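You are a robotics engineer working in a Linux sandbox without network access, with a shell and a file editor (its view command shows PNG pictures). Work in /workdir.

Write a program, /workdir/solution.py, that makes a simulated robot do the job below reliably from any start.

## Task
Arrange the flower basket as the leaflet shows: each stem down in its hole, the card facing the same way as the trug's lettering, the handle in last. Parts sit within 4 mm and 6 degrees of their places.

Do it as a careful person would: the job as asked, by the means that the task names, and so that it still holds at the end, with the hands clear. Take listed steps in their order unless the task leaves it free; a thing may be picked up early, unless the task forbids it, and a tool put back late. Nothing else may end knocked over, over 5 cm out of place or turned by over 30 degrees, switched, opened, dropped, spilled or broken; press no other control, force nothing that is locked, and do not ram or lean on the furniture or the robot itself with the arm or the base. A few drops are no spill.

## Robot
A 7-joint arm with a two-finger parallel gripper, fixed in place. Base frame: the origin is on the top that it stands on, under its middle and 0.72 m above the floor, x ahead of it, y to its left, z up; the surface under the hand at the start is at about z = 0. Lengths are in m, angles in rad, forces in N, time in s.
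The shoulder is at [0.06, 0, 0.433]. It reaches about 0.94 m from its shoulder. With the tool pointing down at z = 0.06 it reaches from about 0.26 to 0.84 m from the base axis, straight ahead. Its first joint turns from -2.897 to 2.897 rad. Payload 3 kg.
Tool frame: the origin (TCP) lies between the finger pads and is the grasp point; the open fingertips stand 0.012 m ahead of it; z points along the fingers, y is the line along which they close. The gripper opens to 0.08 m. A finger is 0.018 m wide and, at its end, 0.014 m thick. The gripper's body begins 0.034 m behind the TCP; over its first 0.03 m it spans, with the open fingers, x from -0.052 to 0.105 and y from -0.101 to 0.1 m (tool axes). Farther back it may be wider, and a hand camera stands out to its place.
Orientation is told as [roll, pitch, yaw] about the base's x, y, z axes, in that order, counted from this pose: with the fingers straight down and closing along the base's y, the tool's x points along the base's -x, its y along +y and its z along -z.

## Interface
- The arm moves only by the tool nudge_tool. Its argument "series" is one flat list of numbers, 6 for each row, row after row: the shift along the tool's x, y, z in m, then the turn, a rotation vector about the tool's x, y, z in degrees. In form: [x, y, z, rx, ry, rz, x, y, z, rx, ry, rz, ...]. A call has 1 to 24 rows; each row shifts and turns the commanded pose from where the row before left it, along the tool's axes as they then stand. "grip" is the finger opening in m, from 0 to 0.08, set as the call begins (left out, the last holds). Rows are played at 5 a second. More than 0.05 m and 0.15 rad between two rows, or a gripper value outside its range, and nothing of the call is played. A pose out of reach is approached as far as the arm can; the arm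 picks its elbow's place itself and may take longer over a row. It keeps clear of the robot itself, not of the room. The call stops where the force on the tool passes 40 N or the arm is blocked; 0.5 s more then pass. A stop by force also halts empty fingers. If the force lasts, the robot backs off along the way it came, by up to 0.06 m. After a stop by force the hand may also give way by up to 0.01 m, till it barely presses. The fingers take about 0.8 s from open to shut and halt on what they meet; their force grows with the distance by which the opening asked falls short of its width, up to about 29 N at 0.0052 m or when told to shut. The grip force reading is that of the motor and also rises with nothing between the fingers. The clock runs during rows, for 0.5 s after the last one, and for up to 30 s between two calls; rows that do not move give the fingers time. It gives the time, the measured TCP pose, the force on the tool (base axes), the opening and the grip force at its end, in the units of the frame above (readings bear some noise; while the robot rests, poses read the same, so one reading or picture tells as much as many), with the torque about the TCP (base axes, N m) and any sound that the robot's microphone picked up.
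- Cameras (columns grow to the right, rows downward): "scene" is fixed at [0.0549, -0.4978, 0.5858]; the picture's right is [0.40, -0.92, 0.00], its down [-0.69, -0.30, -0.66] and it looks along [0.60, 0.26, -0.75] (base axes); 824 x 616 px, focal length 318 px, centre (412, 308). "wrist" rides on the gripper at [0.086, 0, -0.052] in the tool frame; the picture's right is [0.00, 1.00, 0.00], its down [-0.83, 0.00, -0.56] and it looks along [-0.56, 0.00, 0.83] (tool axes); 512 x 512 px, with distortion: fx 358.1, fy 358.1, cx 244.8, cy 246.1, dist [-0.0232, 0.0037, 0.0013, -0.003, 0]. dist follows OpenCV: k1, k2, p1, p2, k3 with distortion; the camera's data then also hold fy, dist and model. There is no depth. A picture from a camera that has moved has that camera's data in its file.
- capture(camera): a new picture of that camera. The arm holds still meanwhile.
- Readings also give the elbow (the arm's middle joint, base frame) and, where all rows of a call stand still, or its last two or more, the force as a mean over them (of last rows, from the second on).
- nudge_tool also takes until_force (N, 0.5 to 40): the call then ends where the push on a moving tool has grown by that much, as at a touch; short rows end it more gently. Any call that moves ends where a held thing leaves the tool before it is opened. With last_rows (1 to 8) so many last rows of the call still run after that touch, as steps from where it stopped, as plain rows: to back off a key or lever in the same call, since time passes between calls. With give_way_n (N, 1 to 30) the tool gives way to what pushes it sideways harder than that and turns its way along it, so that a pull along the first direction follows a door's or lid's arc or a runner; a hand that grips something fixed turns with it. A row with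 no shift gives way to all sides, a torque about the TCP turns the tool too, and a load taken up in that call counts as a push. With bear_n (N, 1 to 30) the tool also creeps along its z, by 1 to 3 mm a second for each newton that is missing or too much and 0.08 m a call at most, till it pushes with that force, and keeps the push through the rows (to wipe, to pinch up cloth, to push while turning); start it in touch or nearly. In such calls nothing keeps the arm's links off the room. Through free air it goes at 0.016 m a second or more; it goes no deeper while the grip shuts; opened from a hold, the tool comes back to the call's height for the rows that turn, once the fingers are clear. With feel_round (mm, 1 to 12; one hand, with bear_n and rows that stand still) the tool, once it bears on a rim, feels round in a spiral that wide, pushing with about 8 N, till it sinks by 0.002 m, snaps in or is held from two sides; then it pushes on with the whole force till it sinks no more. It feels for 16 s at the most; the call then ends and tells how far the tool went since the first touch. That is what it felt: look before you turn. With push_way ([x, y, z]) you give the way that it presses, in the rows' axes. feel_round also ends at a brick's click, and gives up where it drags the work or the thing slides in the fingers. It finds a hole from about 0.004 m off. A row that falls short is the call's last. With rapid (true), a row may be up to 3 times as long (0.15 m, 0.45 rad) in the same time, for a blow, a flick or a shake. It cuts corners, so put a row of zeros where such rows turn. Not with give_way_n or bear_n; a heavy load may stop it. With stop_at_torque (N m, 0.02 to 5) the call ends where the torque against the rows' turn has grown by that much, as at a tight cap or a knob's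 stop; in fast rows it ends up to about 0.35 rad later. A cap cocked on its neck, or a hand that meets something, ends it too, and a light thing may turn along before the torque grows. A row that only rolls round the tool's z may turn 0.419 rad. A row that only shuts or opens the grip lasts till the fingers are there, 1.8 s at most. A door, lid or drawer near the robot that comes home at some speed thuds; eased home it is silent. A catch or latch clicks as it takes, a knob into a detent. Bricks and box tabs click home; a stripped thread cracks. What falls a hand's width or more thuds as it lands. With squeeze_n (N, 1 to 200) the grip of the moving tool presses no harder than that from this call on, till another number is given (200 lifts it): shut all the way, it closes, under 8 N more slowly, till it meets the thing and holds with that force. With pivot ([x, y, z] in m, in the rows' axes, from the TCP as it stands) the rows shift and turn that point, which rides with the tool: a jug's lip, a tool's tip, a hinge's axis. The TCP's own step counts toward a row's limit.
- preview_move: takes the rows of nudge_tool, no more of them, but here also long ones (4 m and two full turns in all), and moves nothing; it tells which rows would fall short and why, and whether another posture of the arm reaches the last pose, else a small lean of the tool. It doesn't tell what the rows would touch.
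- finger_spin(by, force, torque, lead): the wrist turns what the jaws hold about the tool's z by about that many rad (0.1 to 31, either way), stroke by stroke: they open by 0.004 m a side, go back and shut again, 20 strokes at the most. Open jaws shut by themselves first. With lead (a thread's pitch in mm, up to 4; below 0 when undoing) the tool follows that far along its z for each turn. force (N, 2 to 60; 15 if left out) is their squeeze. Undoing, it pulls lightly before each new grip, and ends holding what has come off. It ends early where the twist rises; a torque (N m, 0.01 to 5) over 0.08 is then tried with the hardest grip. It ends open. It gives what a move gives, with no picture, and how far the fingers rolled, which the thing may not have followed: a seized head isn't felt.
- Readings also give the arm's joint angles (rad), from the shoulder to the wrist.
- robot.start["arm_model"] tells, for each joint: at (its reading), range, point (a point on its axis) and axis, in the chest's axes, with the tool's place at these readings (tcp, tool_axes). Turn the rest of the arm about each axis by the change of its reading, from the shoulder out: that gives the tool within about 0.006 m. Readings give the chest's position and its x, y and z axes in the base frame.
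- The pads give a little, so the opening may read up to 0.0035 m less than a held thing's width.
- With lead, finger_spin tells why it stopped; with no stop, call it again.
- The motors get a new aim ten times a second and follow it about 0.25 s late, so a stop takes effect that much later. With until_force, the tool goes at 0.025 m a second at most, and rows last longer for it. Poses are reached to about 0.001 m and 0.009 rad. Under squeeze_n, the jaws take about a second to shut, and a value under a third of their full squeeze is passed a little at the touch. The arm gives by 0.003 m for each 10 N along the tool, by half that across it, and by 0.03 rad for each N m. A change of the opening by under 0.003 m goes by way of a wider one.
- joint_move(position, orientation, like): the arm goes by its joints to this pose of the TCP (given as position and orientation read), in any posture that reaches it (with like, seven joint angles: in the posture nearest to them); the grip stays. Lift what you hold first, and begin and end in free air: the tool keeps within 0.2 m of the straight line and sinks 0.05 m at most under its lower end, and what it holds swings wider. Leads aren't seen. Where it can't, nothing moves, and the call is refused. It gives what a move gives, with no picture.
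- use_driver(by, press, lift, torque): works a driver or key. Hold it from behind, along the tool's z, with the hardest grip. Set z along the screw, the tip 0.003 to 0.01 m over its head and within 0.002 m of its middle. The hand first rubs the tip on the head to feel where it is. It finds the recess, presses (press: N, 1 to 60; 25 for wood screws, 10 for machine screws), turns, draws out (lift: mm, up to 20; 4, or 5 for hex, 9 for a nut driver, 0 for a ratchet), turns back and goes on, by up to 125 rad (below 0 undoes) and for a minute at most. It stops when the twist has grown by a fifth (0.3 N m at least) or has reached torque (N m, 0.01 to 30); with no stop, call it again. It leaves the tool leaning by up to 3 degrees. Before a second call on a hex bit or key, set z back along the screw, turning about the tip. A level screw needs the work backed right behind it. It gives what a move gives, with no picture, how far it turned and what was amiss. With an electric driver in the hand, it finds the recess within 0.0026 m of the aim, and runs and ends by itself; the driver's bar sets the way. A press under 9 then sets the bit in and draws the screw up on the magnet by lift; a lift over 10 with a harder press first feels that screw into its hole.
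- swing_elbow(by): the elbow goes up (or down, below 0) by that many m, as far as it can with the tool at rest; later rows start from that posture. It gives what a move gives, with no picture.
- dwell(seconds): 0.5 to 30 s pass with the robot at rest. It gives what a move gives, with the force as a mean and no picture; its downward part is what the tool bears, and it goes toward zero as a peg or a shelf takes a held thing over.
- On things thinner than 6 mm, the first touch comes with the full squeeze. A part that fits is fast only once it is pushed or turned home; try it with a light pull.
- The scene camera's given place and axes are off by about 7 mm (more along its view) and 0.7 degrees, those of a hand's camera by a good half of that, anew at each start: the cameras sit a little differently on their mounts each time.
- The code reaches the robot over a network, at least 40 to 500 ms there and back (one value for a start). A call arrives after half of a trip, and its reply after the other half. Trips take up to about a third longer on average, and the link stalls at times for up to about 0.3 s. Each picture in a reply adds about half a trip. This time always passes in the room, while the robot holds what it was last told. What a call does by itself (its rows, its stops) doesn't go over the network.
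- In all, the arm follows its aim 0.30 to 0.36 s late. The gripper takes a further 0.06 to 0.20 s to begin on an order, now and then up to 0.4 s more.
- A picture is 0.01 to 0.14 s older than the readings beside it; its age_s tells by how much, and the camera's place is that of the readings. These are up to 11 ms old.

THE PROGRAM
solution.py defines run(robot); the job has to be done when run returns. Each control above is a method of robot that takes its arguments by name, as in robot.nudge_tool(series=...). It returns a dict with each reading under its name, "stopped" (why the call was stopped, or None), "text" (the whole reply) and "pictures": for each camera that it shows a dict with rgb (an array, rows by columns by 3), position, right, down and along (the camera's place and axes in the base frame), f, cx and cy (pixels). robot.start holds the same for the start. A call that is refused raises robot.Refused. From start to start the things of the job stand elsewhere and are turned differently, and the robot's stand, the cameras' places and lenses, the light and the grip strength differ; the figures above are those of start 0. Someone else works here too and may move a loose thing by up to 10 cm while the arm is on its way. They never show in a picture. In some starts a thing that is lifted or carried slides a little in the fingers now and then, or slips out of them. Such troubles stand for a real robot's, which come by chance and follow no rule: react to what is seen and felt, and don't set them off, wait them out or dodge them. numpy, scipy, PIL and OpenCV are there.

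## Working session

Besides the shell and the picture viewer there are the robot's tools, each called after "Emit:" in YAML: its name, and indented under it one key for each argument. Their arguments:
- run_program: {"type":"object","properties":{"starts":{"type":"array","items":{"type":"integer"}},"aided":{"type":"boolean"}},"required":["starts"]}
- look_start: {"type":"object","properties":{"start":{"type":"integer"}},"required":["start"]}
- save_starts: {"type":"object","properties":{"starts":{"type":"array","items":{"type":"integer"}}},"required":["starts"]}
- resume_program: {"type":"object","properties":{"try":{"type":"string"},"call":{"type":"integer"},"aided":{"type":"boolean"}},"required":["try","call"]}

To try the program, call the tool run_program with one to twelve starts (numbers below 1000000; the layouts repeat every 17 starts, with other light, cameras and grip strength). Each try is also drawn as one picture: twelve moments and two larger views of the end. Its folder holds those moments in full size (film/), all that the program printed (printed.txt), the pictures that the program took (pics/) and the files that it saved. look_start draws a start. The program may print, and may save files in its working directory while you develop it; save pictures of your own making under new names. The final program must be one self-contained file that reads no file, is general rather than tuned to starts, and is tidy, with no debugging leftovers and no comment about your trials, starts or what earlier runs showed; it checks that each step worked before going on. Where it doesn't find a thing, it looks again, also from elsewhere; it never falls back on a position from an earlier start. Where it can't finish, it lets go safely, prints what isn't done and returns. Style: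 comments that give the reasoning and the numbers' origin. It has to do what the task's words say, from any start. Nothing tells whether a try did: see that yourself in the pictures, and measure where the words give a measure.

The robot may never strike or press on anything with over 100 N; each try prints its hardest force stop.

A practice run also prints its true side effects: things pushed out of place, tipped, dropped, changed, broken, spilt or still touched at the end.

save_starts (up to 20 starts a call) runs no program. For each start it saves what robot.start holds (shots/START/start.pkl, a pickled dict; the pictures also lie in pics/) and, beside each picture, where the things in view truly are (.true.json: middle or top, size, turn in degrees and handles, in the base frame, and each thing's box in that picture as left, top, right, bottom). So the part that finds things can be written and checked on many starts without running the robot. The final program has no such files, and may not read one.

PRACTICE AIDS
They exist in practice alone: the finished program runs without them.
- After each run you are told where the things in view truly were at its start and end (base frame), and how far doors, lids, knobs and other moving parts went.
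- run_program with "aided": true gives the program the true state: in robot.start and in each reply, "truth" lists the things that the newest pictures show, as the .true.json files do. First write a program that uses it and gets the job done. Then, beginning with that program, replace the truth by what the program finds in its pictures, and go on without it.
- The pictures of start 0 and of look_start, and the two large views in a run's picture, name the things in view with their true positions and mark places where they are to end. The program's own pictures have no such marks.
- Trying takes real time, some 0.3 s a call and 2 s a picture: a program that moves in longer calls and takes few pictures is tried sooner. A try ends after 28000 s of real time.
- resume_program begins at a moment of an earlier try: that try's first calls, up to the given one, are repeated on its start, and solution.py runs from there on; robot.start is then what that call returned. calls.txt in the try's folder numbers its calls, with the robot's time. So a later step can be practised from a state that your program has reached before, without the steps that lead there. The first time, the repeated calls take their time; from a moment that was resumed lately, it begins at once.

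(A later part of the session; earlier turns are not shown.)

```bash
cd /workdir; ls; ls parts dev; wc -l parts/*; cat parts/00_head.py parts/10_geometry.py parts/20_clearance.py
```

```text
dev
parts
pics
runs
shots
solution.py
start0
tmp
dev:
TR.pkl
base.py
cal.pkl
ed.py
fin.py
found.pkl
lib.py
mk.sh
mont.py
o1.py
o2.py
o3.py
t_cal.py
t_diag.py
t_map.py
t_parts.py
t_plan.py
t_prof.py
t_search.py
t_table.py
x_census.py
x_log.py
x_phys.py
x_survey.py

parts:
00_head.py
10_geometry.py
20_clearance.py
30_arm.py
40_picture.py
50_table.py
60_look.py
65_things.py
70_fit.py
72_search.py
75_room.py
80_world.py
85_plan.py
    11 parts/00_head.py
   103 parts/10_geometry.py
   148 parts/20_clearance.py
   327 parts/30_arm.py
   114 parts/40_picture.py
    44 parts/50_table.py
    44 parts/60_look.py
   218 parts/65_things.py
   124 parts/70_fit.py
   146 parts/72_search.py
    47 parts/75_room.py
   281 parts/80_world.py
   277 parts/85_plan.py
  1884 total
"""Arranges the flower basket as its leaflet shows."""
import copy
import itertools
from collections import namedtuple
from dataclasses import dataclass, replace

import cv2
import numpy as np
from scipy import ndimage, optimize
from scipy.spatial.transform import Rotation


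# ---------------------------------------------------------------------------------------------
# Geometry. Poses are 4 x 4 matrices; most helpers also take stacks of them.
# ---------------------------------------------------------------------------------------------

UP = np.array([0.0, 0.0, 1.0])
TOOL_DOWN = np.diag([-1.0, 1.0, -1.0])  # the tool's axes at roll = pitch = yaw = 0


class Trouble(Exception):
    """A step could not be done; the message says which."""


def norm(vectors):
    return np.linalg.norm(vectors, axis=-1)


def unit(vectors):
    vectors = np.asarray(vectors, float)
    return vectors / np.maximum(norm(vectors), 1e-12)[..., None]


def heading(angle):
    """The level unit vector at this angle from the base's x."""
    return np.stack([np.cos(angle), np.sin(angle), np.zeros_like(angle, float)], -1)


def cone(*tilts, count=12):
    """Upward directions at these tilts from the vertical, count of them round each."""
    round_about = heading(np.arange(count) * 2 * np.pi / count)
    return np.concatenate([np.cos(tilt) * UP + np.sin(tilt) * round_about if tilt else UP[None]
                           for tilt in tilts])


def spin(vectors):
    """The rotation matrices of rotation vectors."""
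    vectors = np.asarray(vectors, float)
    return Rotation.from_rotvec(vectors.reshape(-1, 3)).as_matrix().reshape(*vectors.shape, 3)


def turn_of(rotations):
    """The rotation vectors of rotation matrices."""
    flat = Rotation.from_matrix(rotations.reshape(-1, 3, 3))
    return flat.as_rotvec().reshape(rotations.shape[:-1])


def pose(position=(0, 0, 0), rotation=np.eye(3)):
    position, rotation = np.asarray(position, float), np.asarray(rotation, float)
    result = np.zeros(np.broadcast_shapes(position.shape[:-1], rotation.shape[:-2]) + (4, 4))
    result[..., :3, :3], result[..., :3, 3], result[..., 3, 3] = rotation, position, 1
    return result


def flat_pose(x, y, yaw, z=0.0):
    return pose((x, y, z), spin(yaw * UP))


HALF_TURN = flat_pose(0, 0, np.pi)


def yaw_of(frame):
    return np.arctan2(frame[1, 0], frame[0, 0])


def inverse(frames):
    back = np.swapaxes(frames[..., :3, :3], -1, -2)
    return pose(-(back @ frames[..., :3, 3:])[..., 0], back)


def carry(frames, points):
    """Points given in a frame (or in each of a stack of frames), told in its parent's axes."""
    points = np.asarray(points, float)
    if frames.ndim == 2 or points.ndim == 1:
        return np.einsum("...ij,...j->...i", frames[..., :3, :3], points) + frames[..., :3, 3]
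    return points @ np.swapaxes(frames[..., :3, :3], -1, -2) + frames[..., None, :3, 3]


def shifted(frames, offset):
    return pose(frames[..., :3, 3] + offset, frames[..., :3, :3])


def gap_between(a, b):
    """How far apart two poses are: in m and in rad."""
    turn = turn_of(np.swapaxes(a[..., :3, :3], -1, -2) @ b[..., :3, :3])
    return norm(a[..., :3, 3] - b[..., :3, 3]), norm(turn)


def straight(start, end, step, turn):
    """Poses on the straight way to end, at most step and turn apart; start is left out."""
    length, angle = gap_between(start, end)
    count = int(max(1, np.ceil(length / step), np.ceil(angle / turn)))
    share = np.arange(1, count + 1)[:, None] / count
    whole = turn_of(start[:3, :3].T @ end[:3, :3])
    return pose(start[:3, 3] + share * (end[:3, 3] - start[:3, 3]),
                start[:3, :3] @ spin(share * whole))


def across(axis):
    """Two unit vectors square to axis and to each other; the first is level."""
    level = np.cross(UP, axis)
    first = unit(level) if norm(level) > 1e-6 else np.array([0.0, 1.0, 0.0])
    return first, np.cross(axis, first)


# ---------------------------------------------------------------------------------------------
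# Clearance. Things are boxes and balls; the hand is boxes along its own axes, the arm balls.
# ---------------------------------------------------------------------------------------------

NO_BALLS = np.zeros((0, 4))
Shape = namedtuple("Shape", "boxes balls", defaults=((), NO_BALLS))


def box(frame, low, high):
    """The box between two corners given in frame, as its middle's pose and its half sizes."""
    low, high = np.asarray(low, float), np.asarray(high, float)
    return frame @ pose((low + high) / 2), np.abs(high - low) / 2


def rod(start, end, radius):
    """A round bar as a row of balls (x, y, z, radius), a radius apart."""
    count = int(np.ceil(norm(np.subtract(end, start)) / radius)) + 1
    return np.column_stack([np.linspace(start, end, count), np.full(count, radius)])


def carry_balls(frame, balls):
    return np.column_stack([carry(frame, balls[:, :3]), balls[:, 3]])


# The hand as (low corner, high corner, room to leave), in the tool's axes. The spans are the
# data sheet's, split into parts as the scene camera shows them. The arm tracks to 1 mm and
# 0.01 rad, so the room grows from 1.5 mm at the fingers to 10 mm at the wrist.
HAND_PARTS = (
    ((-0.023, -0.102, -0.060), (0.023, 0.102, -0.034), 0.004),   # body, finger side
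    ((-0.032, -0.104, -0.125), (0.032, 0.104, -0.060), 0.006),   # body, flange side, cable
    ((-0.053, -0.020, -0.082), (-0.020, 0.020, -0.042), 0.004),  # box on its back
    ((0.074, -0.014, -0.082), (0.110, 0.014, -0.044), 0.004),    # camera
    ((0.020, -0.007, -0.100), (0.080, 0.007, -0.064), 0.004),    # camera's boom
    ((-0.046, -0.097, -0.150), (0.046, 0.046, -0.098), 0.008),   # last link with its buttons
    ((-0.046, -0.046, -0.260), (0.046, 0.046, -0.150), 0.010),   # wrist
)
# A finger as (half width, thickness, from z, to z): it thickens toward its root.
FINGER_PARTS = ((0.009, 0.0145, -0.009, 0.012), (0.010, 0.021, -0.020, -0.009),
                (0.0105, 0.027, -0.036, -0.020))
FINGER_ROOM = 0.0015
ARM_ROOM = 0.015
# The robot's own stand, as the scene camera shows it: foot, plate, the base's back, mast, and
# the base's round column.
STAND = Shape([box(np.eye(4), (-0.140, -0.125, 0.00), (0.125, 0.140, 0.07)),
               box(np.eye(4), (-0.200, -0.140, 0.07), (0.153, 0.218, 0.10)),
               box(np.eye(4), (-0.100, -0.097, 0.10), (0.050, 0.097, 0.20)),
               box(np.eye(4), (-0.190, 0.130, 0.10), (-0.110, 0.210, 1.20))],
              np.linspace((0.06, 0, 0.11, 0.078), (0.06, 0, 0.45, 0.06), 12))
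TABLE_TOP = Shape([box(np.eye(4), (-3, -3, -1), (3, 3, 0))])


def hand_boxes(opening, fingers=True, body=True):
    """Middles, half sizes and the room to leave, for the hand at a finger opening."""
    parts = list(HAND_PARTS) if body else []
    if fingers:
        parts += [((-half, side * opening / 2, low), (half, side * (opening / 2 + thick), high),
                   FINGER_ROOM) for side in (-1, 1) for half, thick, low, high in FINGER_PARTS]
    low, high, room = (np.array(column, float) for column in zip(*parts))
    return (low + high) / 2, np.abs(high - low) / 2, room


def outside(offsets, halves):
    """Signed distance from boxes, of points told from their middles along their axes."""
    excess = np.abs(offsets) - halves
    return norm(np.maximum(excess, 0)) + np.minimum(excess.max(-1), 0)


def boxes_apart(frames, halves, middles, own_halves):
    """Widest gap over the 15 separating axes between boxes at frames (n) and each of some
    boxes (m) that lie along the axes: n x m, below 0 where they overlap."""
    rotation = frames[:, :3, :3]
    slant = np.abs(rotation)
    offset = frames[:, None, :3, 3] - middles
    gap = (np.abs(offset) - own_halves - (slant @ halves[..., None])[:, None, :, 0]).max(-1)
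    gap = np.maximum(gap, (np.abs(offset @ rotation) - halves[:, None] - own_halves @ slant).max(-1))
    theirs = slant[:, :, [1, 2, 0]] * halves[:, None, [2, 0, 1]] \
        + slant[:, :, [2, 0, 1]] * halves[:, None, [1, 2, 0]]
    for i, j, k in ((0, 1, 2), (1, 2, 0), (2, 0, 1)):
        span = np.abs(offset[..., k, None] * rotation[:, None, j]
                      - offset[..., j, None] * rotation[:, None, k])
        ours = own_halves[:, j, None] * slant[:, None, k] + own_halves[:, k, None] * slant[:, None, j]
        length = np.sqrt(np.maximum(1 - rotation[:, None, i] ** 2, 0))
        edge = (span - ours - theirs[:, None, i]) / np.maximum(length, 1e-3)
        gap = np.maximum(gap, np.where(length > 1e-3, edge, -np.inf).max(-1))
    return gap


class Obstacles:
    """A set of shapes that the hand, the arm and what they hold must keep off."""

    FAR = 0.06  # gaps wider than this are all alike

    def __init__(self, shapes):
        self.shapes = list(shapes)
        boxes = [each for shape in self.shapes for each in shape.boxes]
        self.frames = np.array([frame for frame, _ in boxes]).reshape(-1, 4, 4)
        self.halves = np.array([half for _, half in boxes]).reshape(-1, 3)
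        self.back = inverse(self.frames)
        self.clusters = [shape.balls for shape in self.shapes if len(shape.balls)]

    def _from_boxes(self, points):
        """Distance of each point (n) from each box (m): n x m."""
        return outside(carry(self.back, points), self.halves[:, None]).T

    def point_gap(self, points):
        """Distance from each point to the nearest shape, up to FAR at least."""
        flat = points.reshape(-1, 3)
        gap = self._from_boxes(flat).min(1, initial=1.0)
        for balls in self.clusters:
            middle = balls[:, :3].mean(0)
            reach = (norm(balls[:, :3] - middle) + balls[:, 3]).max()
            near = norm(flat - middle) < reach + 2.5 * self.FAR
            apart = norm(flat[near, None] - balls[:, :3]) - balls[:, 3]
            gap[near] = np.minimum(gap[near], apart.min(1))
        return gap.reshape(points.shape[:-1])

    def hand_gap(self, tools, hand, far=FAR):
        """What is left, beyond the room it needs, between the hand and the shapes at each pose."""
        middles, halves, room = hand
        gap, back = np.full(len(tools), far), inverse(tools)
        # A ball of 0.19 m round the middle of the hand's body holds all of it.
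        core, reach = carry(tools, (0.0, 0.0, -0.11)), 0.19 + far
        which, other = np.nonzero(self._from_boxes(core) < reach)
        apart = boxes_apart(back[which] @ self.frames[other], self.halves[other], middles, halves)
        np.minimum.at(gap, which, (apart - room).min(1))
        for balls in self.clusters:
            middle = balls[:, :3].mean(0)
            size = (norm(balls[:, :3] - middle) + balls[:, 3]).max()
            if norm(core - middle).min(initial=9) > reach + size:
                continue
            rough = outside(carry(back, middle)[:, None] - middles, halves) - size - room
            which, part = np.nonzero(rough < gap[:, None])
            local = carry(back[which], balls[:, :3]) - middles[part, None]
            apart = (outside(local, halves[part, None]) - balls[:, 3]).min(1) - room[part]
            np.minimum.at(gap, which, apart)
        return gap

    def load_gap(self, tools, load):
        """The same for balls that ride with the tool."""
        if not len(load):
            return np.full(len(tools), self.FAR)
        return np.minimum((self.point_gap(carry(tools, load[:, :3])) - load[:, 3]).min(1), self.FAR)

    def hides(self, eyes, points):
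        """Whether the shapes hide each of some points from each eye: eyes x points."""
        ways, runs = unit(eyes[:, None] - points), np.geomspace(0.002, 0.22, 18)[:, None]
        return self.point_gap(points[:, None] + runs * ways[:, :, None]).min(-1) < 0
```

```bash
cd /workdir; cat parts/30_arm.py
```

```text
# ---------------------------------------------------------------------------------------------
# The arm: its kinematics, ways between poses, and the calls that move it.
# ---------------------------------------------------------------------------------------------

OPEN = 0.08


class Chain:
    """Forward and inverse kinematics from the arm model that the robot gives."""

    SPARE = 0.06  # rad to keep from a joint's ends; the model is good to about 0.01 rad

    def __init__(self, start):
        model = start["arm_model"]
        chest = pose(start["chest position"], np.transpose(start["chest axes"]))
        self.rest = np.array(model["at"])
        self.low, self.high = np.transpose(model["range"])
        self.axes = unit(np.array(model["axis"]) @ chest[:3, :3].T)
        self.points = carry(chest, model["point"])
        self.tool = chest @ pose(model["tcp"], np.transpose(model["tool_axes"]))
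        self.crosses = np.cross(np.eye(3), self.axes[:, None])
        # Balls round the links, each with the joint it rides on: upper arm, elbow, forearm,
        # wrist. The forearm's flat half and the wrist's cap lie on the right of the arm.
        shoulder, upper, elbow, wrist = self.points[1:5]
        left, along = self.axes[5], self.axes[4]
        self.links = [(2, rod((shoulder + upper) / 2, upper, 0.07)),
                      (3, rod(elbow - 0.05 * self.axes[3], elbow + 0.05 * self.axes[3], 0.07)),
                      (4, rod(wrist - 0.33 * along, wrist - 0.2 * along, 0.065)),
                      (4, rod(wrist - 0.2 * along - 0.05 * left, wrist - 0.08 * left, 0.045)),
                      (5, rod(wrist - 0.07 * left, wrist, 0.058))]

    def motions(self, joints):
        """How each link has moved from the model's posture: n x 7 poses."""
        angle = (joints - self.rest)[..., None, None]
        rotation = np.eye(3) + np.sin(angle) * self.crosses \
            + (1 - np.cos(angle)) * (self.crosses @ self.crosses)
        result = pose(self.points - (rotation @ self.points[..., None])[..., 0], rotation)
        for joint in range(1, 7):
            result[:, joint] = result[:, joint - 1] @ result[:, joint]
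        return result

    def forward(self, joints):
        return self.motions(joints)[:, 6] @ self.tool

    def link_balls(self, joints):
        moved = self.motions(joints)
        middles = np.concatenate([carry(moved[:, j], balls[:, :3]) for j, balls in self.links], 1)
        return middles, np.concatenate([balls[:, 3] for _, balls in self.links])

    def spare(self, joints):
        return np.minimum(joints - self.low, self.high - joints).min(-1)

    def strain(self, joints):
        """A cost that is low for postures with the elbow up and all joints off their ends."""
        near = np.maximum(0.45 - np.minimum(joints - self.low, self.high - joints), 0)
        return 6 * (near ** 2).sum(-1) + 0.12 * joints[..., 2] ** 2 + 0.04 * joints[..., 4] ** 2 \
            + 2 * np.maximum(0.7 - joints[..., 3], 0)

    def solve(self, joints, tools, rounds, ease=0.0):
        """Damped least-squares steps toward the tool poses, and whether each got there. With
        ease the elbow also swings to less strain; without, it moves least, as the robot's does."""
        for _ in range(rounds):
            moved = self.motions(joints)
            now = moved[:, 6] @ self.tool
            axes = (moved[..., :3, :3] @ self.axes[..., None])[..., 0]
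            points = (moved[..., :3, :3] @ self.points[..., None])[..., 0] + moved[..., :3, 3]
            # Turns count as the shift they cause 0.3 m away.
            columns = np.concatenate([np.cross(axes, now[:, None, :3, 3] - points), 0.3 * axes], -1)
            turn = turn_of(tools[:, :3, :3] @ np.swapaxes(now[:, :3, :3], 1, 2))
            error = np.concatenate([tools[:, :3, 3] - now[:, :3, 3], 0.3 * turn], -1)
            push = np.maximum(0.45 - (joints - self.low), 0) - np.maximum(0.45 - (self.high - joints), 0)
            wish = ease * (3 * push - joints * (0, 0, 0.12, 0, 0.04, 0, 0))
            rows = np.swapaxes(columns, 1, 2)
            damping = (2e-5 + 0.05 * (error ** 2).sum(-1))[:, None, None] * np.eye(6)
            wanted = error[..., None] - rows @ wish[..., None]
            step = wish + (columns @ np.linalg.solve(rows @ columns + damping, wanted))[..., 0]
            step /= np.maximum(np.abs(step).max(-1, keepdims=True) / 0.5, 1)
            joints = np.clip(joints + step, self.low + self.SPARE, self.high - self.SPARE)
        length, angle = gap_between(self.forward(joints), tools)
        return joints, (length < 0.0015) & (angle < 0.01)

    def postures(self, tools, now):
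        """Postures for each tool pose, from several first guesses: n x guesses x 7, and which hold."""
        shapes = np.array([(0, 0.2, 0, 2.2, 0, 0.8, 0), (0.6, 0.3, -0.7, 2.2, 1.2, 1.0, 0),
                           (-0.6, 0.3, 0.7, 2.2, -1.2, 1.0, 0), (0.9, 0.6, -1.2, 2.3, -1.3, 0.8, 0),
                           (-0.9, 0.6, 1.2, 2.3, 1.3, 0.8, 0)])
        wrist = carry(tools, (0.0, 0.0, -0.2)) - self.points[0]
        guess = np.tile(shapes, (len(tools), 1, 1))
        guess[..., 0] += np.arctan2(wrist[:, 1], wrist[:, 0])[:, None]
        guess = np.concatenate([guess, np.tile(now, (len(tools), 1, 1))], 1).reshape(-1, 7)
        goals = np.repeat(tools, len(shapes) + 1, 0)
        # The last joint starts at the roll that fits best, taken within its range.
        left = np.swapaxes(self.forward(guess)[:, :3, :3], 1, 2) @ goals[:, :3, :3]
        roll = guess[:, 6] + np.arctan2(left[:, 1, 0] - left[:, 0, 1], left[:, 0, 0] + left[:, 1, 1])
        middle = (self.low[6] + self.high[6]) / 2
        guess[:, 6] = (roll - middle + np.pi) % (2 * np.pi) - np.pi + middle
        joints, _ = self.solve(np.clip(guess, self.low, self.high), goals, 22, ease=0.35)
        joints, good = self.solve(joints, goals, 5)
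        return joints.reshape(len(tools), -1, 7), good.reshape(len(tools), -1)

    def track(self, joints, way):
        """The postures along a row of close poses, or None if the arm cannot follow it."""
        result, joints = [], joints[None]
        for tool in way:
            after, good = self.solve(joints, tool[None], 3)
            if not good[0] or np.abs(after - joints).max() > 0.45:
                return None
            joints = after
            result.append(joints[0])
        return np.array(result)


class Arm:
    """The robot, with its last readings and the pose that it was last told."""

    def __init__(self, robot):
        self.robot, self.chain = robot, Chain(robot.start)
        self.load = NO_BALLS  # what the hand holds, in the tool's axes
        self._read(robot.start)
        self.aim, self.opening = self.tool, self.width

    def _read(self, reply):
        rotation = Rotation.from_euler("xyz", reply["orientation"]).as_matrix() @ TOOL_DOWN
        self.tool = pose(reply["position"], rotation)
        self.joints = np.array(reply["joint angles"])
        self.width, self.force = reply["grip_width"], np.array(reply["wrist_force"])
        self.stopped = reply["stopped"]

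    # -- Calls ---------------------------------------------------------------------------------

    def _play(self, way, rest=1, **options):
        """Plays close poses as rows, then rests; tells whether the tool got there unhindered."""
        way = np.concatenate([way, np.repeat(way[-1:], rest, 0)])
        for first in range(0, len(way), 24):
            part = way[first:first + 24]
            steps = inverse(np.concatenate([self.aim[None], part[:-1]])) @ part
            rows = np.column_stack([steps[:, :3, 3], np.degrees(turn_of(steps[:, :3, :3]))])
            self._read(self.robot.nudge_tool(series=rows.round(6).ravel().tolist(), **options))
            self.aim = part[-1]
            if self.stopped:
                break
        length, angle = gap_between(self.aim, self.tool)
        if self.stopped or length > 0.006 or angle > 0.04:
            self.aim = self.tool
            return False
        return True

    def line(self, *stops, step=0.035, **options):
        """Goes straight from stop to stop at step m a row (a row lasts 0.2 s)."""
        corners = [self.aim, *stops]
        turn = min(0.13, 4 * step)
        return self._play(np.concatenate([straight(a, b, step, turn)
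                                          for a, b in zip(corners, corners[1:])]), **options)

    def shift(self, offset, **options):
        return self.line(shifted(self.aim, offset), **options)

    def trim(self, point, goal, within=0.0004):
        """Brings a point that rides with the tool to goal. Joint friction leaves about 0.7 mm
        after any move, and a full correction overshoots, so it corrects by 70 % at a time."""
        for _ in range(4):
            error = goal - carry(self.tool, point)
            if norm(error[:2]) < within and abs(error[2]) < 2 * within:
                break
            self.shift(0.7 * error)

    def grip(self, opening, **options):
        """Sets the opening and waits for the fingers; returns the width that they then read."""
        self.opening = float(np.clip(opening, 0, OPEN))
        self._play(self.aim[None], rest=0, grip=self.opening, **options)
        return self.width

    def swing(self, joints, tool):
        """Goes by the joints to a pose; tells whether it got there in the posture asked."""
        angles = Rotation.from_matrix(tool[:3, :3] @ TOOL_DOWN).as_euler("xyz")
        try:
            self._read(self.robot.joint_move(position=tool[:3, 3].tolist(),
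                                             orientation=angles.tolist(), like=joints.tolist()))
        except self.robot.Refused:
            return False
        arrived = not self.stopped and gap_between(tool, self.tool)[0] < 0.006
        self.aim = tool if arrived else self.tool
        return arrived

    # -- Ways ----------------------------------------------------------------------------------

    def body_gap(self, joints, obstacles):
        """What is left between the arm's links and the obstacles, beyond the room they need."""
        middles, radii = self.chain.link_balls(joints)
        others = Obstacles(shape for shape in obstacles.shapes if shape is not STAND)
        gap = (others.point_gap(middles) - radii).min(1) - ARM_ROOM
        # Only the forearm and the wrist can swing down to the stand.
        far = len(self.chain.links[0][1]) + len(self.chain.links[1][1])
        to_stand = (Obstacles([STAND]).point_gap(middles[:, far:]) - radii[far:]).min(1)
        return np.minimum(gap, to_stand)

    def _gaps(self, tools, joints, obstacles):
        hand = hand_boxes(max(self.opening, self.width))
        return np.minimum.reduce([obstacles.hand_gap(tools, hand), self.body_gap(joints, obstacles),
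                                  obstacles.load_gap(tools, self.load)])

    def _straight_way(self, joints, start, end, obstacles, room):
        """The posture after a straight move that keeps room from the obstacles, else None.
        Near an end that is itself closer than that, the move only has to come no closer."""
        way = np.concatenate([start[None], straight(start, end, 0.015, 0.08)])
        from_start, to_end = (norm(way[:, :3, 3] - each[:3, 3]) for each in (start, end))

        def keeps_off(gaps):
            need = np.minimum(min(gaps[0], 0.001) + 0.06 * from_start, min(gaps[-1], 0.001) + 0.06 * to_end)
            return (gaps >= np.minimum(need - 0.001, room)).all()

        if not keeps_off(obstacles.hand_gap(way, hand_boxes(max(self.opening, self.width)))) \
                or not keeps_off(obstacles.load_gap(way, self.load)):
            return None
        postures = self.chain.track(joints, way)
        return postures[-1] if postures is not None and keeps_off(self.body_gap(postures, obstacles)) else None

    def _swing_way(self, start, end, obstacles):
        """The postures to swing through, or None if the swing is not clear by 25 mm."""
        share = np.linspace(0, 1, int(np.abs(end - start).max() / 0.05) + 2)[:, None]
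        postures = start + share * (end - start)
        tools = self.chain.forward(postures)
        if self._gaps(tools, postures, obstacles).min() < 0.025:
            return None
        # The robot refuses a swing that strays 0.2 m from the line or dips 0.05 m: split those.
        places = tools[:, :3, 3]
        stray = norm(places - (places[0] + share * (places[-1] - places[0]))).max()
        if stray < 0.13 and places[:, 2].min() > min(places[0, 2], places[-1, 2]) - 0.03:
            return [end]
        halves = [self._swing_way(a, b, obstacles)
                  for a, b in ((start, (start + end) / 2), ((start + end) / 2, end))]
        return None if None in halves else halves[0] + halves[1]

    def holding(self, width, load):
        """The arm as it would be with another opening and load, to plan with."""
        other = copy.copy(self)
        other.opening, other.width, other.load = width, width, load
        return other

    def exits(self, joints, tool, obstacles):
        """Yields poses in free air that can be reached straight from a pose, nearest first, each
        with its distance and its posture. Up is tried first, then back, then aslant."""
        inward = unit((self.chain.points[0] - tool[:3, 3]) * (1, 1, 0))
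        inward *= np.clip(4 * norm((tool[:3, 3] - self.chain.points[0])[:2]) - 1.8, -0.4, 0.6)
        ways = unit([UP, UP - 0.4 * tool[:3, 2], UP + inward, -tool[:3, 2], *cone(0.6, 1.1, count=8)])
        hand = hand_boxes(max(self.opening, self.width))
        for length in (0.0, 0.07, 0.14, 0.22, 0.32):
            ends = shifted(tool, length * ways[:None if length else 1])
            ends = ends[np.minimum(obstacles.hand_gap(ends, hand), obstacles.load_gap(ends, self.load)) > 0.027]
            for end in ends:
                after = self._straight_way(joints, tool, end, obstacles, 0.008)
                if after is not None and self._gaps(end[None], after[None], obstacles)[0] > 0.027:
                    yield length, after, end
                    break

    def _hubs(self, first, last):
        """Postures with the hand high and near the base, to pass through on a long way."""
        def azimuth(joints):
            x, y, _ = self.chain.forward(joints[None])[0, :3, 3] - self.chain.points[0]
            return np.arctan2(y, x)
        return [np.array([azimuth(joints), lean, 0, bend, 0, np.pi - bend - lean, (first[6] + last[6]) / 2])
                for lean, bend in ((-0.45, 2.35), (-0.1, 1.9)) for joints in (first, last, (first + last) / 2)]

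    def route(self, joints, tool, obstacles, onward=()):
        """Legs to a pose, each (posture or None for a straight move, pose); None if there is no
        way. A straight move is taken if the arm can also follow the onward poses after it."""
        length, angle = gap_between(self.aim, tool)
        if length < 0.35 and angle < 1.7:
            after = self._straight_way(self.joints, self.aim, tool, obstacles, 0.012)
            if after is not None and self.chain.strain(after) < self.chain.strain(joints) + 0.3 \
                    and self.follows(after, [tool, *onward], obstacles) is not None:
                return [(None, tool)]
        pairs = sorted(itertools.product(self.exits(self.joints, self.aim, obstacles),
                                         self.exits(joints, tool, obstacles)),
                       key=lambda pair: pair[0][0] + pair[1][0])
        for by_hub in (False, True):
            for (rise, first, out), (sink, last, into) in pairs[::-1][:4] if by_hub else pairs:
                for via in [[hub] for hub in self._hubs(first, last)] if by_hub else [[]]:
                    corners, swings = [first, *via, last], []
                    for a, b in zip(corners, corners[1:]):
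                        part = self._swing_way(a, b, obstacles)
                        if part is None:
                            break
                        swings += part
                    else:
                        legs = [(each, self.chain.forward(each[None])[0]) for each in swings[:-1]]
                        return [(None, out)] * (rise > 0) + legs + [(last, into)] \
                            + [(None, tool)] * (sink > 0)
        return None

    def follows(self, joints, stops, obstacles):
        """The posture after going straight through some stops with the links clear, else None."""
        way = [stops[0][None]] + [straight(a, b, 0.02, 0.1) for a, b in zip(stops, stops[1:])]
        postures = self.chain.track(joints, np.concatenate(way))
        return postures[-1] if postures is not None and self.body_gap(postures, obstacles).min() > 0 else None

    def travel(self, legs):
        """Goes along a route; tells whether it got to the end."""
        return all(self.line(tool) if joints is None else self.swing(joints, tool)
                   for joints, tool in legs)

    def reachable(self, tools, obstacles, effort=0.1):
        """For each pose the best posture and its cost (infinite where there is none)."""
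        joints, good = self.chain.postures(tools, self.joints)
        cost = self.chain.strain(joints) + effort * np.abs(joints - self.joints).max(-1)
        gap = np.full(good.shape, -1.0)
        gap[good] = self.body_gap(joints[good], obstacles)
        cost = np.where(gap > 0, cost + 20 * np.maximum(0.02 - gap, 0), np.inf)
        best = cost.argmin(1)
        return joints[np.arange(len(tools)), best], cost.min(1)


    def go_to_any(self, tools, costs, obstacles):
        """Goes to the cheapest of some poses that is clear and within reach, if there is one."""
        gap = np.minimum(obstacles.hand_gap(tools, hand_boxes(max(self.opening, self.width))),
                         obstacles.load_gap(tools, self.load))
        costs = np.where(gap > 0.015, costs + 10 * np.maximum(0.03 - gap, 0), np.inf)
        order = np.argsort(costs)[:np.isfinite(costs).sum()]
        for first in range(0, min(len(order), 400), 80):
            batch = order[first:first + 80]
            joints, strain = self.reachable(tools[batch], obstacles)
            for best in np.argsort(costs[batch] + strain)[:min(3, np.isfinite(strain).sum())]:
                legs = self.route(joints[best], tools[batch[best]], obstacles)
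                if legs is not None and self.travel(legs):
                    return True
        return False
```

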